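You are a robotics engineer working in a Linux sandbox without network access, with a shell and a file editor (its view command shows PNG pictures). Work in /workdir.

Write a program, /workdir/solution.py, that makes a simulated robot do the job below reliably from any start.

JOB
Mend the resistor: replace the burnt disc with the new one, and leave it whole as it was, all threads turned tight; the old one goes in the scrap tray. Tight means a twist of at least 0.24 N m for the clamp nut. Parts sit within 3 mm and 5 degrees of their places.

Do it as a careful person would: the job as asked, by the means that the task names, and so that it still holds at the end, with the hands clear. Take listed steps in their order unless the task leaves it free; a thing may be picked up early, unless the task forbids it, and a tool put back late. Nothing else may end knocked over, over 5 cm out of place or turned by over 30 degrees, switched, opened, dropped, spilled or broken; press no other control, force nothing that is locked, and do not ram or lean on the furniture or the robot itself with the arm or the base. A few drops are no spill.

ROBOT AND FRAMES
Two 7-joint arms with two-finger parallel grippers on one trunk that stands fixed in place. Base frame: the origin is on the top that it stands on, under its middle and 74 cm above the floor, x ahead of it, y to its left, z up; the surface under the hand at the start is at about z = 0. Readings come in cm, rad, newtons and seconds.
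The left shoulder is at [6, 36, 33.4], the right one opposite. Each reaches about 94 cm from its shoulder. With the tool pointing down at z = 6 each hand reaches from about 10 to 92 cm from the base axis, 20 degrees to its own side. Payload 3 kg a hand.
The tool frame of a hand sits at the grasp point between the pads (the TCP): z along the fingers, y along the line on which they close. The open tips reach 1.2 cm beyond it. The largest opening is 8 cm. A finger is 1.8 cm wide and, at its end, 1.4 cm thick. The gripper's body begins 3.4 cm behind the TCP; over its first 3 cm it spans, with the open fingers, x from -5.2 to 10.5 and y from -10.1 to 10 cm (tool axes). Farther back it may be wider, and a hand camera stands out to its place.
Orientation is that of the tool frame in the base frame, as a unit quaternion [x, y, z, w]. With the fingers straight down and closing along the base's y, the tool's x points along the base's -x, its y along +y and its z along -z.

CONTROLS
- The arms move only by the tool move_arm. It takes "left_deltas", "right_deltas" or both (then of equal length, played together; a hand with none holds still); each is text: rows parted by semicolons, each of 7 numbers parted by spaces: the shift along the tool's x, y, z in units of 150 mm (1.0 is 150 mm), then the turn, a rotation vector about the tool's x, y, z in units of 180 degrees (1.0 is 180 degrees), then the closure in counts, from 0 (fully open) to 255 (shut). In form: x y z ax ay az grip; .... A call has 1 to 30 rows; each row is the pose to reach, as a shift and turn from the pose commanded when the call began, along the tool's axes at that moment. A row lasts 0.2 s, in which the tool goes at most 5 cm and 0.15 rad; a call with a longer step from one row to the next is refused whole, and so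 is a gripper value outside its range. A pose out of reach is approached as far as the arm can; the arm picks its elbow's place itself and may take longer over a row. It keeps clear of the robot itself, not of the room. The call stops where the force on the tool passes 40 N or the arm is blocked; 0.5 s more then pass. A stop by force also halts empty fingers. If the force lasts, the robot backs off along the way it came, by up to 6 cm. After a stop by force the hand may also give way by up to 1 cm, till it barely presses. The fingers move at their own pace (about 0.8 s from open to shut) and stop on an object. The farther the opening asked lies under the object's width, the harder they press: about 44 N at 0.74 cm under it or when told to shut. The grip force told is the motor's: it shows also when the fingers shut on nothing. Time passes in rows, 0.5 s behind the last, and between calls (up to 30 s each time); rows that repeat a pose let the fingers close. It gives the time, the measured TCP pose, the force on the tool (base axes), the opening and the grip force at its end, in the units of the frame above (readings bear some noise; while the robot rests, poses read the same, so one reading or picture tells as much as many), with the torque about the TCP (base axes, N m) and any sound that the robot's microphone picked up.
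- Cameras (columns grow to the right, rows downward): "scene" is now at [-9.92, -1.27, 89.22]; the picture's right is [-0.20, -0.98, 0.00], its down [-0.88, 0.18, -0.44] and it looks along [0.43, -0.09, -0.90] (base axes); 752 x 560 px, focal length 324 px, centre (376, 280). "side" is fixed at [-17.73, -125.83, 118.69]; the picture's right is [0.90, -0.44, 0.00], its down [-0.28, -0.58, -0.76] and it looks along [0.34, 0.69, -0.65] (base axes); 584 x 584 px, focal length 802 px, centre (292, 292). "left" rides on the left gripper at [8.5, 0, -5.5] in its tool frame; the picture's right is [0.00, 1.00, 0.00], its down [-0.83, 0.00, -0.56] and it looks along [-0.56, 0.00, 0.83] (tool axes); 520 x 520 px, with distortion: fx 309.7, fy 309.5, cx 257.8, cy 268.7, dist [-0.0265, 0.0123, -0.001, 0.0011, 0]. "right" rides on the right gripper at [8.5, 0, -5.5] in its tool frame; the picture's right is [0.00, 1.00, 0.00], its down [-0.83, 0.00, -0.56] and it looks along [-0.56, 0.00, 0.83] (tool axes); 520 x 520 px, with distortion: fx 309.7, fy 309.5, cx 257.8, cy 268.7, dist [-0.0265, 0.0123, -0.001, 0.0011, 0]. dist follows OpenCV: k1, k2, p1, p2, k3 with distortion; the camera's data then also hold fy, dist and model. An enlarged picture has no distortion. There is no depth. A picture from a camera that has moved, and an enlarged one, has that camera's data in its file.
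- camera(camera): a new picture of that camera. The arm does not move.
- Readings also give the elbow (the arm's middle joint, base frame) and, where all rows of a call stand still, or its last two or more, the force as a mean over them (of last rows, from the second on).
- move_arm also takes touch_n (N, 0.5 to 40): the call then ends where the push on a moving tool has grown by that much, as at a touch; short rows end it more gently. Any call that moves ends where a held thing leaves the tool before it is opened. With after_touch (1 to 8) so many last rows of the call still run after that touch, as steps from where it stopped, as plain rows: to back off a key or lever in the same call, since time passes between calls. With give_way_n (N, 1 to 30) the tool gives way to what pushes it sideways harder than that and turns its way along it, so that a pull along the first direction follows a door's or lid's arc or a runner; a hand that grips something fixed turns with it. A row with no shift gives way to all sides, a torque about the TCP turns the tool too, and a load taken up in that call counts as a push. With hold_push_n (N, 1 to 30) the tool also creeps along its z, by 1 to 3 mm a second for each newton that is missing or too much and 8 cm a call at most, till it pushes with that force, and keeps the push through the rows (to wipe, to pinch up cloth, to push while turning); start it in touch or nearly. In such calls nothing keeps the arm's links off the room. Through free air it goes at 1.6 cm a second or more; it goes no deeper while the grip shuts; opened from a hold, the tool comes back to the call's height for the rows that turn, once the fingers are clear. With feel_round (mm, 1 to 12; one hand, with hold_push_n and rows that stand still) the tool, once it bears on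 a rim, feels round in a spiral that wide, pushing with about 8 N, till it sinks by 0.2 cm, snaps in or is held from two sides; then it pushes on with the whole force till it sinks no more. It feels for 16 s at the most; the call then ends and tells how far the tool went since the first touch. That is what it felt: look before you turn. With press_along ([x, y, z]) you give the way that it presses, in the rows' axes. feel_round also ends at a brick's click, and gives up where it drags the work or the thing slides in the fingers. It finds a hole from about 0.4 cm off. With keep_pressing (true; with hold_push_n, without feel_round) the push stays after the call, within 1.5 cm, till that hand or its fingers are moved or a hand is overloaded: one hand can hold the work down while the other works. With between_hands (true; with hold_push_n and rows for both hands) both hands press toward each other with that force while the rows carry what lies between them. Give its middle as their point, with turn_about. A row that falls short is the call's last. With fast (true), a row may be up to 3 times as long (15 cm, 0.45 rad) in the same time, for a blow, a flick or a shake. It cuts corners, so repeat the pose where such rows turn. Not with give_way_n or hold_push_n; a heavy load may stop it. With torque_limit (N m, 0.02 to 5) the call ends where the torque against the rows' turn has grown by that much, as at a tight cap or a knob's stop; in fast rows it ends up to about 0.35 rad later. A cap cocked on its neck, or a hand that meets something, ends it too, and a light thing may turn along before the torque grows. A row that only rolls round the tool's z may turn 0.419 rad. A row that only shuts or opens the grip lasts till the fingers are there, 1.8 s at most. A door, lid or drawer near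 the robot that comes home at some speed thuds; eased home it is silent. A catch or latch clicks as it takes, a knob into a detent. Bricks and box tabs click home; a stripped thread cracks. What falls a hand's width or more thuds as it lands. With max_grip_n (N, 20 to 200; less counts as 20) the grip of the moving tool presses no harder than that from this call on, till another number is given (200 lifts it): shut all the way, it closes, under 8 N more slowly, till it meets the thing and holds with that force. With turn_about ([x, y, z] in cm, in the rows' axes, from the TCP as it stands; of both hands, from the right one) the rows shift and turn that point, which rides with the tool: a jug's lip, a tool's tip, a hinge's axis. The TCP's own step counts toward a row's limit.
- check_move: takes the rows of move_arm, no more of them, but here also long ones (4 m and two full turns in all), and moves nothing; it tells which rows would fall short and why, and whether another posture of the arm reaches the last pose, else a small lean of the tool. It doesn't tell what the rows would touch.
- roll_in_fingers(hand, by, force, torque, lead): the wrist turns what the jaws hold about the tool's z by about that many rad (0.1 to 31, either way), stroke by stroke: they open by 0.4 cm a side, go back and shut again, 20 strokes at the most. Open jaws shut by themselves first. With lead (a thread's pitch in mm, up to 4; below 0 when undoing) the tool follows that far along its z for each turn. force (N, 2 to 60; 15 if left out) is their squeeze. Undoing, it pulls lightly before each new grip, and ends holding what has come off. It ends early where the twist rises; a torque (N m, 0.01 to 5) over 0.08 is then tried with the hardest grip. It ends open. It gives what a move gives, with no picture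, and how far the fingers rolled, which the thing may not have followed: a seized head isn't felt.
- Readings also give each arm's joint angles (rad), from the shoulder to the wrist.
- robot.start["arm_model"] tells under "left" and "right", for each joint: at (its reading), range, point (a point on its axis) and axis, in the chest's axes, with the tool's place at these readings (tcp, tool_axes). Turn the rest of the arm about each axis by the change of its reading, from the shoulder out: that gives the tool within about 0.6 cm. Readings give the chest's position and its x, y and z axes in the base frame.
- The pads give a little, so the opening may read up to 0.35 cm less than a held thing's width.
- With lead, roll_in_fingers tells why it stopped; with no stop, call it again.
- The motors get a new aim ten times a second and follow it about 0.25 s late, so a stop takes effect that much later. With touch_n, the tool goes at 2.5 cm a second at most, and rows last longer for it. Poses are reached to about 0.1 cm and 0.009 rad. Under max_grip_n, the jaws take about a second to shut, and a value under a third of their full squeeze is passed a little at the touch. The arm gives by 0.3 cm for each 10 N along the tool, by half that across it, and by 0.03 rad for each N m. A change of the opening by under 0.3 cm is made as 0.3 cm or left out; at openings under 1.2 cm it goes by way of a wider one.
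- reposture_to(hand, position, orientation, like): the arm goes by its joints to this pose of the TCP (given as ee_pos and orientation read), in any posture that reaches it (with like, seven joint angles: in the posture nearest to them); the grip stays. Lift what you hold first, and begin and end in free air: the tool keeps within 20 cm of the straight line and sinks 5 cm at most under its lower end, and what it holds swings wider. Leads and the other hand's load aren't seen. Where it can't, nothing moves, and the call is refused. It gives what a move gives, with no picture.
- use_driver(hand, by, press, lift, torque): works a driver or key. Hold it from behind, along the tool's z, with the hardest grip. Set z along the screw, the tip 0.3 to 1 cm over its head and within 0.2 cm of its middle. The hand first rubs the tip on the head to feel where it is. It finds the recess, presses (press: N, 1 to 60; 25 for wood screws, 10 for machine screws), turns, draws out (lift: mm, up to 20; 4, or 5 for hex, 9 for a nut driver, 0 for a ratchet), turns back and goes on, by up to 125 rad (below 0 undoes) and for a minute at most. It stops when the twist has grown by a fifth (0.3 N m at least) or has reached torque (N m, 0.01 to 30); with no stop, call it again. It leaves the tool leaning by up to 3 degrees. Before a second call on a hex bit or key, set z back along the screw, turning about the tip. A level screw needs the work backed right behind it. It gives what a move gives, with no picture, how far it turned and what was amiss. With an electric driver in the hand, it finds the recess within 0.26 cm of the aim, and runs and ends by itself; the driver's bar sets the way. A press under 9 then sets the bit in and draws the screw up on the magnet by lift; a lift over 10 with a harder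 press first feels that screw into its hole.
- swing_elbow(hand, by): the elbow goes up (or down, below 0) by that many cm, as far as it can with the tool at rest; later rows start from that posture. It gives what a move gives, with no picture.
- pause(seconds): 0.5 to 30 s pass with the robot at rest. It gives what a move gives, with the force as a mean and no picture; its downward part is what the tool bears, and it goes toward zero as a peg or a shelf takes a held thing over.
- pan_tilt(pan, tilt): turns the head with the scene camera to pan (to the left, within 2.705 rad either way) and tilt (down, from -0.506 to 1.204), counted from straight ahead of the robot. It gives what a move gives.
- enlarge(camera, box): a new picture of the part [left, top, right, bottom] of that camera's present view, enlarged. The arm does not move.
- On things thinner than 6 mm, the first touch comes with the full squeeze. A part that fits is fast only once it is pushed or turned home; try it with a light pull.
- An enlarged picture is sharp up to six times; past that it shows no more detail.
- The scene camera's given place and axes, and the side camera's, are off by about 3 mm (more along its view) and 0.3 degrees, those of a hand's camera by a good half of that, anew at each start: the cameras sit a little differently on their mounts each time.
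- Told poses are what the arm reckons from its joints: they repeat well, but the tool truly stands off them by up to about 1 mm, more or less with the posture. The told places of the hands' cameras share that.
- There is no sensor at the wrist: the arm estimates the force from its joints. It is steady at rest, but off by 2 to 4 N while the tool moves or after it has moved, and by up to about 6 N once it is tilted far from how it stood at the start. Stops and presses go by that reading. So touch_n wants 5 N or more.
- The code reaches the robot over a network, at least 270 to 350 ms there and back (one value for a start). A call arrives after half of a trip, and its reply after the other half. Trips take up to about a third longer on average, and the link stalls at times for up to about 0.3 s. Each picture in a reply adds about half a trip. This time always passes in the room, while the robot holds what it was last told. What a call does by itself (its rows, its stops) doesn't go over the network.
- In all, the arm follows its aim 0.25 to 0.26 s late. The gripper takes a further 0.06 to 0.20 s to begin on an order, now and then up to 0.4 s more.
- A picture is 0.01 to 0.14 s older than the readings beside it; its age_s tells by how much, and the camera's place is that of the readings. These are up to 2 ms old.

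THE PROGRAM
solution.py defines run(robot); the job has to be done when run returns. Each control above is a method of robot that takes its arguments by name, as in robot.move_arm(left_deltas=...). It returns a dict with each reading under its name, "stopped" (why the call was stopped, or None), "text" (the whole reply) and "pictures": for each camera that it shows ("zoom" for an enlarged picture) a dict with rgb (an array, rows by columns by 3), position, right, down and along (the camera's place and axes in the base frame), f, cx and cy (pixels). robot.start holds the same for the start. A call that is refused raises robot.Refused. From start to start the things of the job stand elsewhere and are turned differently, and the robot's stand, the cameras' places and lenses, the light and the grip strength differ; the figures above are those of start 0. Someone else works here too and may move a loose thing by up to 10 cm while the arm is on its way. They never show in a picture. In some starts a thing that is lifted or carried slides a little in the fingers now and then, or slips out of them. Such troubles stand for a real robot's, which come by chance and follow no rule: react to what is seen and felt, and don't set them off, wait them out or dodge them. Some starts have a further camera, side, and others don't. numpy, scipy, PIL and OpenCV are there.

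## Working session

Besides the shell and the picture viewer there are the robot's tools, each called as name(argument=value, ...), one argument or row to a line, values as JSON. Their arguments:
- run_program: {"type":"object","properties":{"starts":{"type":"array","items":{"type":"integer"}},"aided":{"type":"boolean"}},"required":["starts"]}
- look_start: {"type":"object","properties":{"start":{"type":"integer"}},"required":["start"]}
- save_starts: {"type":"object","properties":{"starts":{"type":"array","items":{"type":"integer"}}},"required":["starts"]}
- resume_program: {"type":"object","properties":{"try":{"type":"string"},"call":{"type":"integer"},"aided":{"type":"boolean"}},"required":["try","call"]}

Start 0 reads:
t: 0.0
left_ee_pos: [58.57, 12.52, 38.83]
left_orientation: [0.0, 1.0, 0.0, 0.0]
left_force: [0.0, -0.2, -0.2]
left_ft_torque: [0.02, 0.01, 0.02]
left_gripper_width: 8.0
left_finger_force: 0.1
left_joint angles: [0.318, 0.051, 0.105, 1.861, -0.005, 1.23, 0.424]
left_elbow: [14.99, 32.09, 64.49]
right_ee_pos: [44.87, -30.68, 42.18]
right_orientation: [0.0, 1.0, 0.0, 0.0]
right_force: [0.3, 0.3, -0.2]
right_ft_torque: [0.0, 0.02, -0.01]
right_gripper_width: 8.0
right_finger_force: 0.1
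right_joint angles: [0.049, -0.529, 0.073, 2.361, 0.038, 1.309, 0.101]
right_elbow: [-2.89, -35.8, 64.8]
chest position: [0.0, -0.01, 33.4]
chest axes: [[1.0, 0.0, 0.0], [0.0, 1.0, 0.0], [0.0, 0.0, 1.0]]
head pan, tilt: [-0.206, 1.114]
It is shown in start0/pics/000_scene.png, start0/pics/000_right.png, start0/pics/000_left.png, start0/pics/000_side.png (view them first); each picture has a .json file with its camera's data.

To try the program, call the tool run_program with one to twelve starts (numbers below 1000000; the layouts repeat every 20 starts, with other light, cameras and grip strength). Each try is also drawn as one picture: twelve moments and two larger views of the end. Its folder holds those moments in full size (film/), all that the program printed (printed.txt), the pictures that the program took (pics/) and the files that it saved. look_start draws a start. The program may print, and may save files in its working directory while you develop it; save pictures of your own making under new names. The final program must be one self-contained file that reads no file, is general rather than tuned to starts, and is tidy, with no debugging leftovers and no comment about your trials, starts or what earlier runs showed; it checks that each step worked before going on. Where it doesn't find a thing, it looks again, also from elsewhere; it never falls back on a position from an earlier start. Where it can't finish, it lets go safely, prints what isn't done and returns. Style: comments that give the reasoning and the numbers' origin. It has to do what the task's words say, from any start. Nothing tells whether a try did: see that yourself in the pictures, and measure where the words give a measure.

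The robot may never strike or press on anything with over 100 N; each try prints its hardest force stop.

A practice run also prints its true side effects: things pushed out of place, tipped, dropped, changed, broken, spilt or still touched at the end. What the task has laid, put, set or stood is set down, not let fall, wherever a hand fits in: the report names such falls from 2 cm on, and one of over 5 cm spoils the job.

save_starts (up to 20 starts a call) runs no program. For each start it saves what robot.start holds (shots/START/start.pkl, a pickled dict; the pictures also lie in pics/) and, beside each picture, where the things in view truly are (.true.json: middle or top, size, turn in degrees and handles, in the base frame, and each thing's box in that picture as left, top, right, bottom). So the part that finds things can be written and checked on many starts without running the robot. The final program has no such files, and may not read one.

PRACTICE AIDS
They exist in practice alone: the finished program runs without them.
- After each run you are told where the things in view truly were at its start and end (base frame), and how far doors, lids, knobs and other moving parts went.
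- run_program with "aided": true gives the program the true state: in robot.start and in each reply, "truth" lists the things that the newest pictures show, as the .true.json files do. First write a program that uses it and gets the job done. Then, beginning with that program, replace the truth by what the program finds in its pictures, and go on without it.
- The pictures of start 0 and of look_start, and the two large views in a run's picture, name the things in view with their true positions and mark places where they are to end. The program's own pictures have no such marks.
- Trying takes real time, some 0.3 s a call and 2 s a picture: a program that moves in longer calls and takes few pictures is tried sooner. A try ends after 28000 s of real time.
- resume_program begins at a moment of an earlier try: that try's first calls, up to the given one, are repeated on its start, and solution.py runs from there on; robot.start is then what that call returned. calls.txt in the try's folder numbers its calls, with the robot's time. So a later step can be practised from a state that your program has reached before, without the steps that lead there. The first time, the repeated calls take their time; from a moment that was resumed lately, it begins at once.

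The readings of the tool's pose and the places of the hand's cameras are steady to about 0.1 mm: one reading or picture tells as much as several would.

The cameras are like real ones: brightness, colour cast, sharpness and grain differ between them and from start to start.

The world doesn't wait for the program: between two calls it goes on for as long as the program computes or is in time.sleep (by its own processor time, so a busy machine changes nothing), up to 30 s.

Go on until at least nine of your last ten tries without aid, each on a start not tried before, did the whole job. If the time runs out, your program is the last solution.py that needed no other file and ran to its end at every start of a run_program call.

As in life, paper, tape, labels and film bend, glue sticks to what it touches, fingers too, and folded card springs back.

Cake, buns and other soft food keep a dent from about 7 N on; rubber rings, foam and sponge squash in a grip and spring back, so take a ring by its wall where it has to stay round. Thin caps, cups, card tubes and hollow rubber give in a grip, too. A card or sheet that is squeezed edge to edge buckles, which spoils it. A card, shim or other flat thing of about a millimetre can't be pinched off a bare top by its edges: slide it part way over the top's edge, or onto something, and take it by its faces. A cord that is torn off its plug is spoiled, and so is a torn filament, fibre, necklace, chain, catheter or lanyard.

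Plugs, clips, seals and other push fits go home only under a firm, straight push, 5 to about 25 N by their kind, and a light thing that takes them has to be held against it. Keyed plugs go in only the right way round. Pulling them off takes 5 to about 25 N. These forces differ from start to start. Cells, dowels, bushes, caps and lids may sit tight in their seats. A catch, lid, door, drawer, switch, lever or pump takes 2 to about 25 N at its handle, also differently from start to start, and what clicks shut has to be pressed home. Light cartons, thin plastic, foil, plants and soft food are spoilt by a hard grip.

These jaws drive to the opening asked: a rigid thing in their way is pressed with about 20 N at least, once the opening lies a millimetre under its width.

```bash
cd /workdir; ls -laR . | head -50; cat start0/pics/*.json; nproc; free -g; python3 -V
```

```text
.:
total 16
drwxr-xr-x  4 agent agent 4096 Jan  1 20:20 .
drwxr-xr-x 22 root  root  4096 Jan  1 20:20 ..
drwxr-xr-x  2 agent agent 4096 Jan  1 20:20 pics
drwxr-xr-x  3 agent agent 4096 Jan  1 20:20 start0

./pics:
total 8
drwxr-xr-x 2 agent agent 4096 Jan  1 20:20 .
drwxr-xr-x 4 agent agent 4096 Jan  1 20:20 ..

./start0:
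total 12
drwxr-xr-x 3 agent agent 4096 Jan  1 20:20 .
drwxr-xr-x 4 agent agent 4096 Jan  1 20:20 ..
drwxr-xr-x 2 agent agent 4096 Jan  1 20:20 pics

./start0/pics:
total 1704
drwxr-xr-x 2 agent agent   4096 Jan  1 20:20 .
drwxr-xr-x 3 agent agent   4096 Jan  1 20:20 ..
-rw-r--r-- 1 agent agent    271 Jan  1  1970 000_left.json
-rw-r--r-- 1 agent agent 341214 Jan  1  1970 000_left.png
-rw-r--r-- 1 agent agent    272 Jan  1  1970 000_right.json
-rw-r--r-- 1 agent agent 327414 Jan  1  1970 000_right.png
-rw-r--r-- 1 agent agent    196 Jan  1  1970 000_scene.json
-rw-r--r-- 1 agent agent 542042 Jan  1  1970 000_scene.png
-rw-r--r-- 1 agent agent    198 Jan  1  1970 000_side.json
-rw-r--r-- 1 agent agent 502080 Jan  1  1970 000_side.png
{"position": [50.09, 12.57, 44.31], "right": [0.0002, 1.0, -0.0018], "down": [0.8272, 0.0008, 0.5618], "along": [0.5618, -0.0016, -0.8272], "f": 309.7, "cx": 257.8, "cy": 268.7, "fy": 309.5, "dist": [-0.0265, 0.0123, -0.001, 0.0011, 0], "model": "radial", "age_s": 0.043}{"position": [36.27, -30.68, 47.59], "right": [0.0012, 1.0, -0.0015], "down": [0.8271, -0.0001, 0.5621], "along": [0.562, -0.0019, -0.8271], "f": 309.7, "cx": 257.8, "cy": 268.7, "fy": 309.5, "dist": [-0.0265, 0.0123, -0.001, 0.0011, 0], "model": "radial", "age_s": 0.048}{"position": [-9.92, -1.27, 89.22], "right": [-0.2046, -0.9789, 0.0], "down": [-0.8784, 0.1836, -0.4412], "along": [0.4318, -0.0902, -0.8974], "f": 324.2, "cx": 376.0, "cy": 280.0, "age_s": 0.028}{"position": [-17.73, -125.83, 118.69], "right": [0.8983, -0.4394, 0.0], "down": [-0.2843, -0.5811, -0.7626], "along": [0.3351, 0.685, -0.6469], "f": 802.3, "cx": 292.0, "cy": 292.0, "age_s": 0.052}2
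               total        used        free      shared  buff/cache   available
Mem:               3           0           3           0           0           3
Swap:              0           0           0
Python 3.13.15
```

View /workdir/start0/pics/000_scene.png

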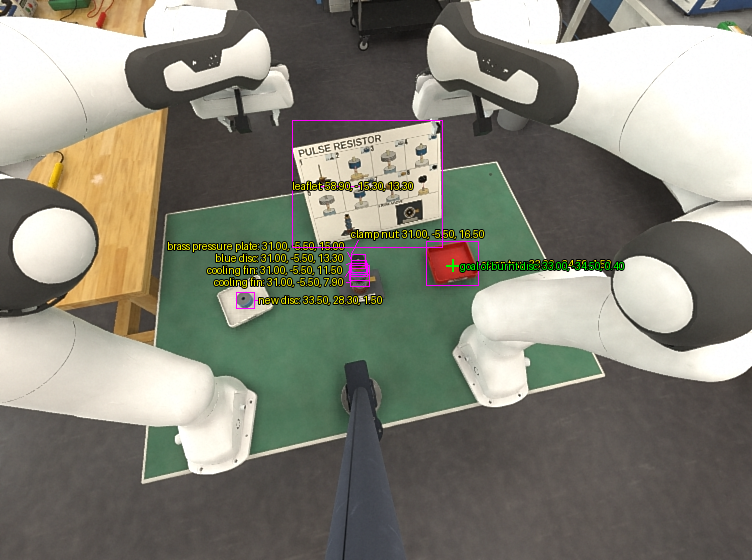

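View /workdir/start0/pics/000_right.png

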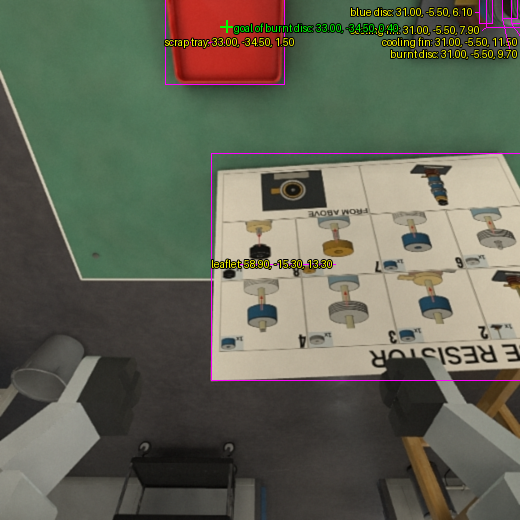

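View /workdir/start0/pics/000_left.png

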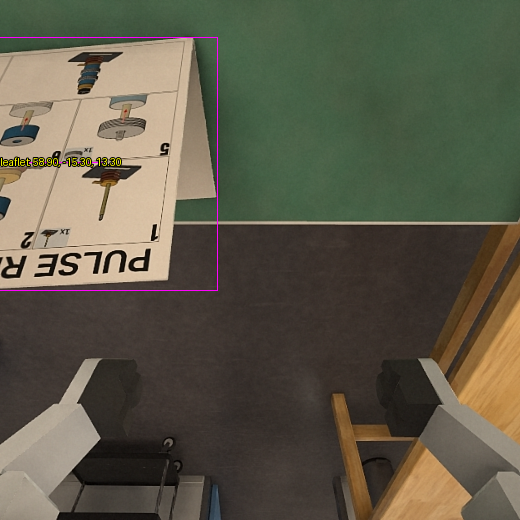

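View /workdir/start0/pics/000_side.png

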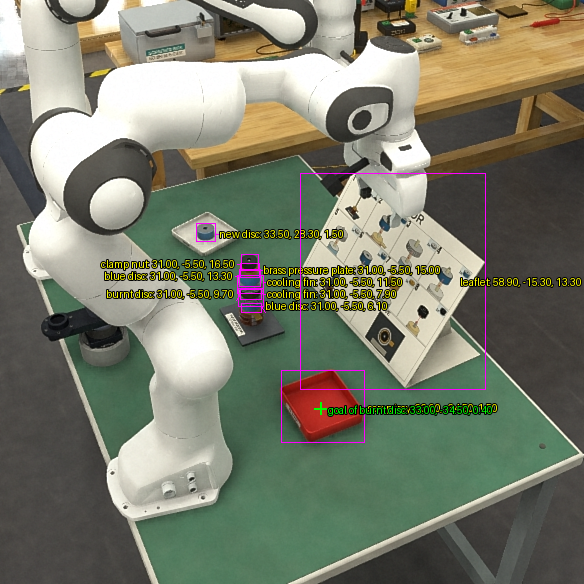

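save_starts(
  starts=[0,1,2,3,4,5,6,7,8,9,10,11,12,13,14,15,16,17,18,19],
)

```text
shots/0: start.pkl, pics/000_scene.true.json, pics/000_right.true.json, pics/000_left.true.json, pics/000_side.true.json
shots/1: start.pkl, pics/000_scene.true.json, pics/000_right.true.json, pics/000_left.true.json, pics/000_side.true.json
shots/2: start.pkl, pics/000_scene.true.json, pics/000_right.true.json, pics/000_left.true.json, pics/000_side.true.json
shots/3: start.pkl, pics/000_scene.true.json, pics/000_right.true.json, pics/000_left.true.json, pics/000_side.true.json
shots/4: start.pkl, pics/000_scene.true.json, pics/000_right.true.json, pics/000_left.true.json, pics/000_side.true.json
shots/5: start.pkl, pics/000_scene.true.json, pics/000_right.true.json, pics/000_left.true.json, pics/000_side.true.json
shots/6: start.pkl, pics/000_scene.true.json, pics/000_right.true.json, pics/000_left.true.json, pics/000_side.true.json
shots/7: start.pkl, pics/000_scene.true.json, pics/000_right.true.json, pics/000_left.true.json, pics/000_side.true.json
shots/8: start.pkl, pics/000_scene.true.json, pics/000_right.true.json, pics/000_left.true.json, pics/000_side.true.json
shots/9: start.pkl, pics/000_scene.true.json, pics/000_right.true.json, pics/000_left.true.json, pics/000_side.true.json
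shots/10: start.pkl, pics/000_scene.true.json, pics/000_right.true.json, pics/000_left.true.json, pics/000_side.true.json
shots/11: start.pkl, pics/000_scene.true.json, pics/000_right.true.json, pics/000_left.true.json, pics/000_side.true.json
shots/12: start.pkl, pics/000_scene.true.json, pics/000_right.true.json, pics/000_left.true.json, pics/000_side.true.json
shots/13: start.pkl, pics/000_scene.true.json, pics/000_right.true.json, pics/000_left.true.json, pics/000_side.true.json
shots/14: start.pkl, pics/000_scene.true.json, pics/000_right.true.json, pics/000_left.true.json, pics/000_side.true.json
shots/15: start.pkl, pics/000_scene.true.json, pics/000_right.true.json, pics/000_left.true.json, pics/000_side.true.json
shots/16: start.pkl, pics/000_scene.true.json, pics/000_right.true.json, pics/000_left.true.json, pics/000_side.true.json
shots/17: start.pkl, pics/000_scene.true.json, pics/000_right.true.json, pics/000_left.true.json, pics/000_side.true.json
shots/18: start.pkl, pics/000_scene.true.json, pics/000_right.true.json, pics/000_left.true.json, pics/000_side.true.json
shots/19: start.pkl, pics/000_scene.true.json, pics/000_right.true.json, pics/000_left.true.json, pics/000_side.true.json
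```

```bash
cd /workdir; ls shots/0 shots/0/pics; cat shots/0/pics/000_scene.true.json; echo; python3 -c "
import pickle
d=pickle.load(open('shots/0/start.pkl','rb'))
for k,v in d.items():
    if k=='pictures':
        for c,p in v.items(): print(c,{a:(b if a!='rgb' else b.shape) for a,b in p.items()})
    else: print(k,repr(v))
"
```

```text
shots/0:
pics
start.pkl

shots/0/pics:
000_left.json
000_left.png
000_left.true.json
000_right.json
000_right.png
000_right.true.json
000_scene.json
000_scene.png
000_scene.true.json
000_side.json
000_side.png
000_side.true.json
{"time_s": 0.0, "things": [{"name": "blue disc", "centre": [31.0, -5.5, 6.1], "size": [4.4, 4.4, 2.2], "yaw": -90.0, "tilt": 0, "foot_top_z": [5.0, 7.2]}, {"name": "cooling fin", "centre": [31.0, -5.5, 7.9], "size": [5.4, 5.4, 1.4], "yaw": -90.0, "tilt": 0, "foot_top_z": [7.2, 8.6], "box": [350, 274, 369, 286]}, {"name": "new disc", "centre": [33.5, 28.3, 1.5], "size": [4.4, 4.4, 2.2], "yaw": 18.0, "tilt": 0, "foot_top_z": [0.4, 2.6], "box": [236, 292, 254, 308]}, {"name": "cooling fin", "centre": [31.0, -5.5, 11.5], "size": [5.4, 5.4, 1.4], "yaw": -90.0, "tilt": 0, "foot_top_z": [10.8, 12.2], "box": [349, 265, 369, 280]}, {"name": "blue disc", "centre": [31.0, -5.5, 13.3], "size": [4.4, 4.4, 2.2], "yaw": -90.0, "tilt": 0, "foot_top_z": [12.2, 14.4], "box": [350, 263, 367, 276]}, {"name": "brass pressure plate", "centre": [31.0, -5.5, 15.0], "size": [4.0, 3.8, 1.2], "yaw": -90.0, "tilt": 0, "foot_top_z": [14.4, 15.6], "box": [351, 260, 366, 272]}, {"name": "clamp nut", "centre": [31.0, -5.5, 16.5], "size": [3.4, 3.2, 1.9], "yaw": -90.0, "tilt": 0, "foot_top_z": [15.6, 17.5], "box": [351, 254, 365, 268]}, {"name": "burnt disc", "centre": [31.0, -5.5, 9.7], "size": [4.4, 4.4, 2.2], "yaw": -90.0, "tilt": 0, "foot_top_z":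 [8.6, 10.8]}, {"name": "pulse scrap", "top": [33.0, -34.5, 0.4], "size": [12.4, 11.4], "yaw": -90.0}, {"name": "leaflet", "centre": [58.9, -15.3, 13.3], "size": [42.0, 19.3, 26.5], "yaw": -86.0, "tilt": 0, "foot_top_z": [0.0, 26.5], "box": [292, 120, 442, 247]}, {"name": "scrap tray", "centre": [33.0, -34.5, 1.5], "size": [13.0, 12.0, 3.0], "yaw": -90.0, "tilt": 0, "foot_top_z": [0.0, 3.0], "box": [426, 241, 478, 285]}]}
stopped None
text 't: 0.0\nleft_ee_pos: [58.57, 12.52, 38.83]\nleft_orientation: [0.0, 1.0, 0.0, 0.0]\nleft_force: [0.0, -0.2, -0.2]\nleft_ft_torque: [0.02, 0.01, 0.02]\nleft_gripper_width: 8.0\nleft_finger_force: 0.1\nleft_joint angles: [0.318, 0.051, 0.105, 1.861, -0.005, 1.23, 0.424]\nleft_elbow: [14.99, 32.09, 64.49]\nright_ee_pos: [44.87, -30.68, 42.18]\nright_orientation: [0.0, 1.0, 0.0, 0.0]\nright_force: [0.3, 0.3, -0.2]\nright_ft_torque: [0.0, 0.02, -0.01]\nright_gripper_width: 8.0\nright_finger_force: 0.1\nright_joint angles: [0.049, -0.529, 0.073, 2.361, 0.038, 1.309, 0.101]\nright_elbow: [-2.89, -35.8, 64.8]\nchest position: [0.0, -0.01, 33.4]\nchest axes: [[1.0, 0.0, 0.0], [0.0, 1.0, 0.0], [0.0, 0.0, 1.0]]\nhead pan, tilt: [-0.206, 1.114]'
t 0.0
left_ee_pos [58.57, 12.52, 38.83]
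left_orientation [0.0, 1.0, 0.0, 0.0]
left_force [0.0, -0.2, -0.2]
left_ft_torque [0.02, 0.01, 0.02]
left_gripper_width 8.0
left_finger_force 0.1
left_joint angles [0.318, 0.051, 0.105, 1.861, -0.005, 1.23, 0.424]
left_elbow [14.99, 32.09, 64.49]
right_ee_pos [44.87, -30.68, 42.18]
right_orientation [0.0, 1.0, 0.0, 0.0]
right_force [0.3, 0.3, -0.2]
right_ft_torque [0.0, 0.02, -0.01]
right_gripper_width 8.0
right_finger_force 0.1
right_joint angles [0.049, -0.529, 0.073, 2.361, 0.038, 1.309, 0.101]
right_elbow [-2.89, -35.8, 64.8]
chest position [0.0, -0.01, 33.4]
chest axes [[1.0, 0.0, 0.0], [0.0, 1.0, 0.0], [0.0, 0.0, 1.0]]
head pan, tilt [-0.206, 1.114]
scene {'position': array([-9.92, -1.27, 89.22]), 'right': array([-0.2046, -0.9789,  0.    ]), 'down': array([-0.8784,  0.1836, -0.4412]), 'along': array([ 0.4318, -0.0902, -0.8974]), 'f': 324.2, 'cx': 376.0, 'cy': 280.0, 'age_s': 0.028, 'rgb': (560, 752, 3)}
right {'position': array([ 36.27, -30.68,  47.59]), 'right': array([ 0.0012,  1.    , -0.0015]), 'down': array([ 8.271e-01, -1.000e-04,  5.621e-01]), 'along': array([ 0.562 , -0.0019, -0.8271]), 'f': 309.7, 'cx': 257.8, 'cy': 268.7, 'fy': 309.5, 'dist': array([-0.0265,  0.0123, -0.001 ,  0.0011,  0.    ]), 'model': 'radial', 'age_s': 0.048, 'rgb': (520, 520, 3)}
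left {'position': array([50.09, 12.57, 44.31]), 'right': array([ 2.0e-04,  1.0e+00, -1.8e-03]), 'down': array([8.272e-01, 8.000e-04, 5.618e-01]), 'along': array([ 0.5618, -0.0016, -0.8272]), 'f': 309.7, 'cx': 257.8, 'cy': 268.7, 'fy': 309.5, 'dist': array([-0.0265,  0.0123, -0.001 ,  0.0011,  0.    ]), 'model': 'radial', 'age_s': 0.043, 'rgb': (520, 520, 3)}
side {'position': array([ -17.73, -125.83,  118.69]), 'right': array([ 0.8983, -0.4394,  0.    ]), 'down': array([-0.2843, -0.5811, -0.7626]), 'along': array([ 0.3351,  0.685 , -0.6469]), 'f': 802.3, 'cx': 292.0, 'cy': 292.0, 'age_s': 0.052, 'rgb': (584, 584, 3)}
arm_model {'left': {'at': [0.31748, 0.05061, 0.10489, 1.86017, -0.00541, 1.23116, 0.42412], 'range': [[-2.86234, 2.86234], [-1.72788, 1.72788], [-2.86234, 2.86234], [0.10472, 3.03687], [-2.86234, 2.86234], [-0.57596, 3.12414], [-3.64774, 2.07694]], 'point': [[6.0, 36.0, 0.0], [6.0, 36.0, 0.0], [7.52, 35.5, 31.56], [15.03, 32.12, 31.15], [50.56, 16.14, 26.13], [50.56, 16.14, 26.13], [58.58, 12.52, 15.43]], 'axis': [[0.0, 0.0, -1.0], [0.3121, 0.9501, 0.0], [-0.048, 0.0158, -0.9987], [0.4097, 0.9122, -0.0053], [-0.8594, 0.3879, 0.3332], [0.4113, 0.9115, -0.0002], [0.0001, 0.0001, 1.0]], 'slides': [False, False, False, False, False, False, False], 'tcp': [58.58, 12.52, 5.43], 'tool_axes': [[-1.0, -0.0002, 0.0001], [-0.0002, 1.0, -0.0001], [-0.0001, -0.0001, -1.0]]}, 'right': {'at': [0.04817, -0.52936, 0.07261, 2.36056, 0.03805, 1.30917, 0.10175], 'range': [[-2.86234, 2.86234], [-1.72788, 1.72788], [-2.86234, 2.86234], [0.10472, 3.03687], [-2.86234, 2.86234], [-0.57596, 3.12414], [-3.64774, 2.07694]], 'point': [[6.0, -36.0, 0.0], [6.0, -36.0, 0.0], [-9.94, -36.77, 27.28], [-2.88, -35.83, 31.43], [36.12, -31.56, 29.47], [36.12, -31.56, 29.47], [44.88, -30.67, 18.77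]], 'axis': [[0.0, 0.0, 1.0], [-0.0481, 0.9988, 0.0], [-0.5044, -0.0243, 0.8631], [-0.1106, 0.9932, -0.0367], [0.9611, 0.0975, -0.2584], [-0.1009, 0.9949, 0.0001], [0.0001, 0.0001, -1.0]], 'slides': [False, False, False, False, False, False, False], 'tcp': [44.88, -30.67, 8.77], 'tool_axes': [[-1.0, 0.0007, -0.0001], [0.0007, 1.0, 0.0001], [0.0001, 0.0001, -1.0]]}}
```

```bash
cd /workdir; python3 -c "
import json,pickle
for s in range(20):
    d=pickle.load(open(f'shots/{s}/start.pkl','rb'))
    th={}
    T=json.load(open(f'shots/{s}/pics/000_scene.true.json'))['things']
    print('== ',s,'L',d['left_ee_pos'],d['left_orientation'],'R',d['right_ee_pos'],d['right_orientation'],'chest',d['chest position'],d['head pan, tilt'], d['scene']['position'], d['scene']['f'], d['left']['f'])
    for t in sorted(T,key=lambda t:(t.get('centre') or t.get('top'))[2]):
        print('   ',t['name'],t.get('centre') or t.get('top'),t['size'],t['yaw'],t.get('foot_top_z'))
"
```

```text
Traceback (most recent call last):
  File "<string>", line 7, in <module>
    print('== ',s,'L',d['left_ee_pos'],d['left_orientation'],'R',d['right_ee_pos'],d['right_orientation'],'chest',d['chest position'],d['head pan, tilt'], d['scene']['position'], d['scene']['f'], d['left']['f'])
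                                                                                                                                                           ~^^^^^^^^^
KeyError: 'scene'
```

```bash
cd /workdir; mkdir -p tmp; python3 -c "
import pickle,numpy as np
from PIL import Image
for k in range(2):
  ims=[]
  for s in range(k*10,k*10+10):
    d=pickle.load(open(f'shots/{s}/start.pkl','rb'))
    ims.append(Image.fromarray(d['scene']['rgb']).crop((126,60,626,440)))
  W=Image.new('RGB',(500*4,380*3))
  for i,im in enumerate(ims): W.paste(im,((i%4)*500,(i//4)*380))
  W.save(f'tmp/m{k}.png')
"
```

```text
Traceback (most recent call last):
  File "<string>", line 8, in <module>
    ims.append(Image.fromarray(d['scene']['rgb']).crop((126,60,626,440)))
                               ~^^^^^^^^^
KeyError: 'scene'
```

```bash
cd /workdir; python3 -c "
import json,pickle
for s in range(20):
    d=pickle.load(open(f'shots/{s}/start.pkl','rb'))
    P=d['pictures']
    T=json.load(open(f'shots/{s}/pics/000_scene.true.json'))['things']
    print('== ',s,'L',d['left_ee_pos'],'R',d['right_ee_pos'],'chest',d['chest position'],d['head pan, tilt'], P['scene']['position'], P['scene']['f'], P['left']['f'])
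    for t in sorted(T,key=lambda t:(t.get('centre') or t.get('top'))[2]):
        if t['name']=='pulse scrap': continue
        print('   ',t['name'][:12],t.get('centre') or t.get('top'),t['size'],t['yaw'])
"
```

```text
==  0 L [58.57, 12.52, 38.83] R [44.87, -30.68, 42.18] chest [0.0, -0.01, 33.4] [-0.206, 1.114] [-9.92 -1.27 89.22] 324.2 309.7
    new disc [33.5, 28.3, 1.5] [4.4, 4.4, 2.2] 18.0
    scrap tray [33.0, -34.5, 1.5] [13.0, 12.0, 3.0] -90.0
    blue disc [31.0, -5.5, 6.1] [4.4, 4.4, 2.2] -90.0
    cooling fin [31.0, -5.5, 7.9] [5.4, 5.4, 1.4] -90.0
    burnt disc [31.0, -5.5, 9.7] [4.4, 4.4, 2.2] -90.0
    cooling fin [31.0, -5.5, 11.5] [5.4, 5.4, 1.4] -90.0
    blue disc [31.0, -5.5, 13.3] [4.4, 4.4, 2.2] -90.0
    leaflet [58.9, -15.3, 13.3] [42.0, 19.3, 26.5] -86.0
    brass pressu [31.0, -5.5, 15.0] [4.0, 3.8, 1.2] -90.0
    clamp nut [31.0, -5.5, 16.5] [3.4, 3.2, 1.9] -90.0
==  1 L [55.64, 6.16, 36.18] R [43.06, -51.59, 33.59] chest [0.0, 0.01, 33.41] [-0.375, 1.138] [-10.37  -2.21  89.08] 320.2 309.7
    new disc [20.8, 7.2, 1.5] [4.4, 4.4, 2.2] -10.0
    scrap tray [33.0, -39.5, 1.5] [13.0, 12.0, 3.0] -90.0
    blue disc [31.0, -10.5, 6.1] [4.4, 4.4, 2.2] -90.0
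    cooling fin [31.0, -10.5, 7.9] [5.4, 5.4, 1.4] -90.0
    burnt disc [31.0, -10.5, 9.7] [4.4, 4.4, 2.2] -90.0
    cooling fin [31.0, -10.5, 11.5] [5.4, 5.4, 1.4] -90.0
    blue disc [31.0, -10.5, 13.3] [4.4, 4.4, 2.2] -90.0
    leaflet [54.8, -6.7, 13.3] [42.0, 19.3, 26.5] -91.0
    brass pressu [31.0, -10.5, 15.0] [4.0, 3.8, 1.2] -90.0
    clamp nut [31.0, -10.5, 16.5] [3.4, 3.2, 1.9] -90.0
==  2 L [50.0, 13.65, 42.61] R [46.24, -33.71, 33.57] chest [0.01, -0.01, 33.4] [-0.29, 1.133] [-10.17  -1.74  89.11] 356.3 309.7
    new disc [19.2, 22.8, 1.5] [4.4, 4.4, 2.2] 30.0
    scrap tray [28.0, -34.5, 1.5] [13.0, 12.0, 3.0] -90.0
    blue disc [26.0, -5.5, 6.1] [4.4, 4.4, 2.2] -90.0
    cooling fin [26.0, -5.5, 7.9] [5.4, 5.4, 1.4] -90.0
    burnt disc [26.0, -5.5, 9.7] [4.4, 4.4, 2.2] -90.0
    cooling fin [26.0, -5.5, 11.5] [5.4, 5.4, 1.4] -90.0
    blue disc [26.0, -5.5, 13.3] [4.4, 4.4, 2.2] -90.0
    leaflet [52.5, -15.7, 13.3] [42.0, 19.3, 26.5] -76.0
    brass pressu [26.0, -5.5, 15.0] [4.0, 3.8, 1.2] -90.0
    clamp nut [26.0, -5.5, 16.5] [3.4, 3.2, 1.9] -90.0
==  3 L [51.24, 14.26, 35.31] R [49.71, -37.72, 33.98] chest [-0.0, 0.01, 33.39] [-0.194, 1.093] [-9.75 -1.23 89.37] 356.2 309.7
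    new disc [22.0, 13.3, 1.5] [4.4, 4.4, 2.2] -30.0
    scrap tray [33.0, -34.5, 1.5] [13.0, 12.0, 3.0] -90.0
    blue disc [31.0, -5.5, 6.1] [4.4, 4.4, 2.2] -90.0
    cooling fin [31.0, -5.5, 7.9] [5.4, 5.4, 1.4] -90.0
    resistor foo [31.0, -5.5, 8.5] [13.0, 10.0, 17.1] -90.0
    burnt disc [31.0, -5.5, 9.7] [4.4, 4.4, 2.2] -90.0
    cooling fin [31.0, -5.5, 11.5] [5.4, 5.4, 1.4] -90.0
    blue disc [31.0, -5.5, 13.3] [4.4, 4.4, 2.2] -90.0
    leaflet [56.2, -4.7, 13.3] [42.0, 19.3, 26.5] -94.0
    brass pressu [31.0, -5.5, 15.0] [4.0, 3.8, 1.2] -90.0
    clamp nut [31.0, -5.5, 16.5] [3.4, 3.2, 1.9] -90.0
==  4 L [59.19, 23.66, 39.88] R [56.38, -25.91, 36.9] chest [0.01, 0.01, 33.4] [-0.136, 1.134] [-9.99 -0.82 89.1 ] 298.5 309.7
    new disc [26.2, 24.8, 1.5] [4.4, 4.4, 2.2] -33.0
    scrap tray [33.0, -29.5, 1.5] [13.0, 12.0, 3.0] -90.0
    blue disc [31.0, -0.5, 6.1] [4.4, 4.4, 2.2] -90.0
    cooling fin [31.0, -0.5, 7.9] [5.4, 5.4, 1.4] -90.0
    burnt disc [31.0, -0.5, 9.7] [4.4, 4.4, 2.2] -90.0
    cooling fin [31.0, -0.5, 11.5] [5.4, 5.4, 1.4] -90.0
    blue disc [31.0, -0.5, 13.3] [4.4, 4.4, 2.2] -90.0
    leaflet [55.8, 1.8, 13.3] [42.0, 19.3, 26.5] -86.0
    brass pressu [31.0, -0.5, 15.0] [4.0, 3.8, 1.2] -90.0
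    clamp nut [31.0, -0.5, 16.5] [3.4, 3.2, 1.9] -90.0
==  5 L [59.75, 25.07, 41.18] R [48.58, -23.97, 37.27] chest [0.01, 0.01, 33.4] [-0.082, 1.114] [-9.8  -0.5  89.23] 298.7 309.7
    new disc [27.9, 29.7, 1.5] [4.4, 4.4, 2.2] 11.0
    scrap tray [33.0, -29.5, 1.5] [13.0, 12.0, 3.0] -90.0
    blue disc [31.0, -0.5, 6.1] [4.4, 4.4, 2.2] -90.0
    cooling fin [31.0, -0.5, 7.9] [5.4, 5.4, 1.4] -90.0
    burnt disc [31.0, -0.5, 9.7] [4.4, 4.4, 2.2] -90.0
    cooling fin [31.0, -0.5, 11.5] [5.4, 5.4, 1.4] -90.0
    blue disc [31.0, -0.5, 13.3] [4.4, 4.4, 2.2] -90.0
    leaflet [57.2, -1.4, 13.3] [42.0, 19.3, 26.5] -79.0
    brass pressu [31.0, -0.5, 15.0] [4.0, 3.8, 1.2] -90.0
    clamp nut [31.0, -0.5, 16.5] [3.4, 3.2, 1.9] -90.0
==  6 L [45.08, 25.24, 41.79] R [67.24, -13.72, 37.42] chest [0.01, 0.01, 33.38] [-0.152, 1.031] [-9.31 -1.02 89.76] 353.4 309.7
    spares dish [42.2, 25.6, 0.8] [13.0, 12.0, 1.6] -56.0
    new disc [42.2, 25.6, 1.5] [4.4, 4.4, 2.2] 34.0
    blue disc [31.0, 4.5, 6.1] [4.4, 4.4, 2.2] -90.0
    cooling fin [31.0, 4.5, 7.9] [5.4, 5.4, 1.4] -90.0
    burnt disc [31.0, 4.5, 9.7] [4.4, 4.4, 2.2] -90.0
    cooling fin [31.0, 4.5, 11.5] [5.4, 5.4, 1.4] -90.0
    blue disc [31.0, 4.5, 13.3] [4.4, 4.4, 2.2] -90.0
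    leaflet [55.5, -7.3, 13.3] [42.0, 19.3, 26.5] -97.0
    brass pressu [31.0, 4.5, 15.0] [4.0, 3.8, 1.2] -90.0
    clamp nut [31.0, 4.5, 16.5] [3.4, 3.2, 1.9] -90.0
==  7 L [67.03, 19.09, 38.81] R [45.46, -28.65, 41.94] chest [0.01, -0.01, 33.4] [-0.098, 1.166] [-10.18  -0.57  88.92] 375.8 309.7
    new disc [23.2, 16.5, 1.5] [4.4, 4.4, 2.2] -25.0
    scrap tray [28.0, -29.5, 1.5] [13.0, 12.0, 3.0] -90.0
    blue disc [26.0, -0.5, 6.1] [4.4, 4.4, 2.2] -90.0
    cooling fin [26.0, -0.5, 7.9] [5.4, 5.4, 1.4] -90.0
    burnt disc [26.0, -0.5, 9.7] [4.4, 4.4, 2.2] -90.0
    cooling fin [26.0, -0.5, 11.5] [5.4, 5.4, 1.4] -90.0
    blue disc [26.0, -0.5, 13.3] [4.4, 4.4, 2.2] -90.0
    leaflet [51.6, -3.3, 13.3] [42.0, 19.3, 26.5] -105.0
    brass pressu [26.0, -0.5, 15.0] [4.0, 3.8, 1.2] -90.0
    clamp nut [26.0, -0.5, 16.5] [3.4, 3.2, 1.9] -90.0
==  8 L [51.5, 26.98, 35.12] R [62.9, -16.97, 32.86] chest [-0.01, -0.02, 33.41] [-0.276, 1.07] [-9.74 -1.77 89.5 ] 283.0 309.7
    spares dish [25.9, 23.1, 0.8] [13.0, 12.0, 1.6] -78.0
    new disc [25.9, 23.1, 1.5] [4.4, 4.4, 2.2] 12.0
    blue disc [26.0, 4.5, 6.1] [4.4, 4.4, 2.2] -90.0
    cooling fin [26.0, 4.5, 7.9] [5.4, 5.4, 1.4] -90.0
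    burnt disc [26.0, 4.5, 9.7] [4.4, 4.4, 2.2] -90.0
    cooling fin [26.0, 4.5, 11.5] [5.4, 5.4, 1.4] -90.0
    blue disc [26.0, 4.5, 13.3] [4.4, 4.4, 2.2] -90.0
    leaflet [56.3, 3.8, 13.3] [42.0, 19.3, 26.5] -93.0
    brass pressu [26.0, 4.5, 15.0] [4.0, 3.8, 1.2] -90.0
    clamp nut [26.0, 4.5, 16.5] [3.4, 3.2, 1.9] -90.0
==  9 L [65.49, 19.1, 41.36] R [61.3, -25.65, 40.57] chest [0.01, 0.0, 33.39] [-0.003, 1.08] [-9.550e+00 -3.000e-02  8.944e+01] 283.3 309.7
    new disc [26.5, 19.7, 1.5] [4.4, 4.4, 2.2] -20.0
    blue disc [26.0, -0.5, 6.1] [4.4, 4.4, 2.2] -90.0
    cooling fin [26.0, -0.5, 7.9] [5.4, 5.4, 1.4] -90.0
    burnt disc [26.0, -0.5, 9.7] [4.4, 4.4, 2.2] -90.0
    cooling fin [26.0, -0.5, 11.5] [5.4, 5.4, 1.4] -90.0
    blue disc [26.0, -0.5, 13.3] [4.4, 4.4, 2.2] -90.0
    leaflet [49.9, -11.1, 13.3] [42.0, 19.3, 26.5] -89.0
    brass pressu [26.0, -0.5, 15.0] [4.0, 3.8, 1.2] -90.0
    clamp nut [26.0, -0.5, 16.5] [3.4, 3.2, 1.9] -90.0
==  10 L [63.7, 23.55, 38.92] R [65.66, -24.05, 35.12] chest [0.01, 0.02, 33.39] [0.061, 1.124] [-9.87  0.38 89.16] 385.0 309.7
    new disc [22.3, 28.9, 1.5] [4.4, 4.4, 2.2] -30.0
    blue disc [31.0, -0.5, 6.1] [4.4, 4.4, 2.2] -90.0
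    cooling fin [31.0, -0.5, 7.9] [5.4, 5.4, 1.4] -90.0
    burnt disc [31.0, -0.5, 9.7] [4.4, 4.4, 2.2] -90.0
    cooling fin [31.0, -0.5, 11.5] [5.4, 5.4, 1.4] -90.0
    blue disc [31.0, -0.5, 13.3] [4.4, 4.4, 2.2] -90.0
    leaflet [57.8, 4.7, 13.3] [42.0, 19.3, 26.5] -83.0
    brass pressu [31.0, -0.5, 15.0] [4.0, 3.8, 1.2] -90.0
    clamp nut [31.0, -0.5, 16.5] [3.4, 3.2, 1.9] -90.0
==  11 L [65.9, 15.61, 41.84] R [50.69, -35.35, 38.71] chest [0.0, 0.01, 33.42] [-0.14, 1.152] [-10.11  -0.83  89.  ] 313.1 309.7
    new disc [19.9, 21.0, 1.5] [4.4, 4.4, 2.2] -28.0
    scrap tray [33.0, -34.5, 1.5] [13.0, 12.0, 3.0] -90.0
    blue disc [31.0, -5.5, 6.1] [4.4, 4.4, 2.2] -90.0
    cooling fin [31.0, -5.5, 7.9] [5.4, 5.4, 1.4] -90.0
    burnt disc [31.0, -5.5, 9.7] [4.4, 4.4, 2.2] -90.0
    cooling fin [31.0, -5.5, 11.5] [5.4, 5.4, 1.4] -90.0
    blue disc [31.0, -5.5, 13.3] [4.4, 4.4, 2.2] -90.0
    leaflet [54.9, -16.6, 13.3] [42.0, 19.3, 26.5] -100.0
    brass pressu [31.0, -5.5, 15.0] [4.0, 3.8, 1.2] -90.0
    clamp nut [31.0, -5.5, 16.5] [3.4, 3.2, 1.9] -90.0
==  12 L [48.05, 6.61, 41.64] R [52.72, -39.01, 38.59] chest [0.01, -0.01, 33.4] [-0.208, 1.021] [-9.31 -1.4  89.84] 351.8 309.7
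    spares dish [35.1, 17.8, 0.8] [13.0, 12.0, 1.6] -76.0
    new disc [35.1, 17.8, 1.5] [4.4, 4.4, 2.2] 14.0
    scrap tray [33.0, -34.5, 1.5] [13.0, 12.0, 3.0] -90.0
    blue disc [31.0, -5.5, 6.1] [4.4, 4.4, 2.2] -90.0
    cooling fin [31.0, -5.5, 7.9] [5.4, 5.4, 1.4] -90.0
    resistor foo [31.0, -5.5, 8.5] [13.0, 10.0, 17.1] -90.0
    burnt disc [31.0, -5.5, 9.7] [4.4, 4.4, 2.2] -90.0
    cooling fin [31.0, -5.5, 11.5] [5.4, 5.4, 1.4] -90.0
    blue disc [31.0, -5.5, 13.3] [4.4, 4.4, 2.2] -90.0
    leaflet [59.5, -10.2, 13.3] [42.0, 19.3, 26.5] -94.0
    brass pressu [31.0, -5.5, 15.0] [4.0, 3.8, 1.2] -90.0
    clamp nut [31.0, -5.5, 16.5] [3.4, 3.2, 1.9] -90.0
==  13 L [50.12, 33.98, 36.24] R [61.26, -18.62, 41.54] chest [0.01, -0.02, 33.4] [-0.014, 1.147] [-1.002e+01 -8.000e-02  8.903e+01] 339.2 309.7
    spares dish [34.8, 36.5, 0.8] [13.0, 12.0, 1.6] -91.0
    new disc [34.8, 36.5, 1.5] [4.4, 4.4, 2.2] -1.0
    blue disc [26.0, 4.5, 6.1] [4.4, 4.4, 2.2] -90.0
    cooling fin [26.0, 4.5, 7.9] [5.4, 5.4, 1.4] -90.0
    burnt disc [26.0, 4.5, 9.7] [4.4, 4.4, 2.2] -90.0
    cooling fin [26.0, 4.5, 11.5] [5.4, 5.4, 1.4] -90.0
    blue disc [26.0, 4.5, 13.3] [4.4, 4.4, 2.2] -90.0
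    leaflet [52.6, -1.1, 13.3] [42.0, 19.3, 26.5] -97.0
    brass pressu [26.0, 4.5, 15.0] [4.0, 3.8, 1.2] -90.0
    clamp nut [26.0, 4.5, 16.5] [3.4, 3.2, 1.9] -90.0
==  14 L [51.32, 19.96, 40.05] R [50.74, -28.74, 42.39] chest [0.01, -0.0, 33.41] [-0.161, 1.159] [-10.18  -0.94  88.96] 307.7 309.7
    new disc [22.6, 25.6, 1.5] [4.4, 4.4, 2.2] 32.0
    blue disc [31.0, -0.5, 6.1] [4.4, 4.4, 2.2] -90.0
    cooling fin [31.0, -0.5, 7.9] [5.4, 5.4, 1.4] -90.0
    burnt disc [31.0, -0.5, 9.7] [4.4, 4.4, 2.2] -90.0
    cooling fin [31.0, -0.5, 11.5] [5.4, 5.4, 1.4] -90.0
    blue disc [31.0, -0.5, 13.3] [4.4, 4.4, 2.2] -90.0
    leaflet [54.6, -0.1, 13.3] [42.0, 19.3, 26.5] -78.0
    brass pressu [31.0, -0.5, 15.0] [4.0, 3.8, 1.2] -90.0
    clamp nut [31.0, -0.5, 16.5] [3.4, 3.2, 1.9] -90.0
==  15 L [57.7, 28.03, 37.56] R [55.7, -25.33, 36.39] chest [0.0, 0.0, 33.42] [-0.026, 1.098] [-9.68 -0.16 89.33] 328.1 309.7
    spares dish [41.3, 26.5, 0.8] [13.0, 12.0, 1.6] -91.0
    new disc [41.3, 26.5, 1.5] [4.4, 4.4, 2.2] -1.0
    scrap tray [33.0, -29.5, 1.5] [13.0, 12.0, 3.0] -90.0
    blue disc [31.0, -0.5, 6.1] [4.4, 4.4, 2.2] -90.0
    cooling fin [31.0, -0.5, 7.9] [5.4, 5.4, 1.4] -90.0
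    burnt disc [31.0, -0.5, 9.7] [4.4, 4.4, 2.2] -90.0
    cooling fin [31.0, -0.5, 11.5] [5.4, 5.4, 1.4] -90.0
    blue disc [31.0, -0.5, 13.3] [4.4, 4.4, 2.2] -90.0
    leaflet [61.9, -7.2, 13.3] [42.0, 19.3, 26.5] -89.0
    brass pressu [31.0, -0.5, 15.0] [4.0, 3.8, 1.2] -90.0
    clamp nut [31.0, -0.5, 16.5] [3.4, 3.2, 1.9] -90.0
==  16 L [50.69, 10.63, 38.53] R [55.5, -33.62, 33.82] chest [0.01, 0.0, 33.39] [-0.126, 1.047] [-9.39 -0.84 89.65] 363.5 309.7
    spares dish [30.1, 22.1, 0.8] [13.0, 12.0, 1.6] -59.0
    new disc [30.1, 22.1, 1.5] [4.4, 4.4, 2.2] 31.0
    scrap tray [33.0, -34.5, 1.5] [13.0, 12.0, 3.0] -90.0
    blue disc [31.0, -5.5, 6.1] [4.4, 4.4, 2.2] -90.0
    cooling fin [31.0, -5.5, 7.9] [5.4, 5.4, 1.4] -90.0
    resistor foo [31.0, -5.5, 8.5] [13.0, 10.0, 17.1] -90.0
    burnt disc [31.0, -5.5, 9.7] [4.4, 4.4, 2.2] -90.0
    cooling fin [31.0, -5.5, 11.5] [5.4, 5.4, 1.4] -90.0
    blue disc [31.0, -5.5, 13.3] [4.4, 4.4, 2.2] -90.0
    leaflet [59.5, -9.2, 13.3] [42.0, 19.3, 26.5] -91.0
    brass pressu [31.0, -5.5, 15.0] [4.0, 3.8, 1.2] -90.0
    clamp nut [31.0, -5.5, 16.5] [3.4, 3.2, 1.9] -90.0
==  17 L [55.21, 13.07, 38.09] R [46.78, -32.38, 33.66] chest [0.0, -0.01, 33.4] [-0.204, 1.131] [-10.03  -1.24  89.13] 346.2 309.7
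    new disc [27.3, 23.6, 1.5] [4.4, 4.4, 2.2] -3.0
    scrap tray [33.0, -34.5, 1.5] [13.0, 12.0, 3.0] -90.0
    blue disc [31.0, -5.5, 6.1] [4.4, 4.4, 2.2] -90.0
    cooling fin [31.0, -5.5, 7.9] [5.4, 5.4, 1.4] -90.0
    resistor foo [31.0, -5.5, 8.5] [13.0, 10.0, 17.1] -90.0
    burnt disc [31.0, -5.5, 9.7] [4.4, 4.4, 2.2] -90.0
    cooling fin [31.0, -5.5, 11.5] [5.4, 5.4, 1.4] -90.0
    blue disc [31.0, -5.5, 13.3] [4.4, 4.4, 2.2] -90.0
    leaflet [54.1, -11.7, 13.3] [42.0, 19.3, 26.5] -90.0
    brass pressu [31.0, -5.5, 15.0] [4.0, 3.8, 1.2] -90.0
    clamp nut [31.0, -5.5, 16.5] [3.4, 3.2, 1.9] -90.0
==  18 L [62.08, 18.7, 42.47] R [54.43, -29.24, 35.33] chest [0.01, -0.01, 33.39] [0.141, 1.14] [-10.03   0.85  89.07] 323.2 309.7
    new disc [23.8, 30.2, 1.5] [4.4, 4.4, 2.2] 32.0
    scrap tray [33.0, -29.5, 1.5] [13.0, 12.0, 3.0] -90.0
    blue disc [31.0, -0.5, 6.1] [4.4, 4.4, 2.2] -90.0
    cooling fin [31.0, -0.5, 7.9] [5.4, 5.4, 1.4] -90.0
    burnt disc [31.0, -0.5, 9.7] [4.4, 4.4, 2.2] -90.0
    cooling fin [31.0, -0.5, 11.5] [5.4, 5.4, 1.4] -90.0
    blue disc [31.0, -0.5, 13.3] [4.4, 4.4, 2.2] -90.0
    leaflet [56.8, 3.8, 13.3] [42.0, 19.3, 26.5] -93.0
    brass pressu [31.0, -0.5, 15.0] [4.0, 3.8, 1.2] -90.0
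    clamp nut [31.0, -0.5, 16.5] [3.4, 3.2, 1.9] -90.0
==  19 L [44.66, 25.82, 34.66] R [48.12, -6.24, 39.22] chest [0.01, -0.01, 33.39] [0.086, 1.204] [-10.45   0.48  88.7 ] 290.2 309.7
    spares dish [23.0, 32.2, 0.8] [13.0, 12.0, 1.6] -122.0
    new disc [23.0, 32.2, 1.5] [4.4, 4.4, 2.2] -32.0
    blue disc [21.0, 4.5, 6.1] [4.4, 4.4, 2.2] -90.0
    cooling fin [21.0, 4.5, 7.9] [5.4, 5.4, 1.4] -90.0
    burnt disc [21.0, 4.5, 9.7] [4.4, 4.4, 2.2] -90.0
    cooling fin [21.0, 4.5, 11.5] [5.4, 5.4, 1.4] -90.0
    blue disc [21.0, 4.5, 13.3] [4.4, 4.4, 2.2] -90.0
    leaflet [51.5, 6.4, 13.3] [42.0, 19.3, 26.5] -90.0
    brass pressu [21.0, 4.5, 15.0] [4.0, 3.8, 1.2] -90.0
    clamp nut [21.0, 4.5, 16.5] [3.4, 3.2, 1.9] -90.0
```

```bash
cd /workdir; mkdir -p tmp; python3 -c "
import pickle,numpy as np
from PIL import Image
for k in range(2):
  ims=[]
  for s in range(k*10,k*10+10):
    d=pickle.load(open(f'shots/{s}/start.pkl','rb'))['pictures']
    ims.append(Image.fromarray(d['scene']['rgb']).crop((126,60,626,440)))
  W=Image.new('RGB',(500*4,380*3))
  for i,im in enumerate(ims): W.paste(im,((i%4)*500,(i//4)*380))
  W.save(f'tmp/m{k}.png')
"
```

```text
(no output)
```

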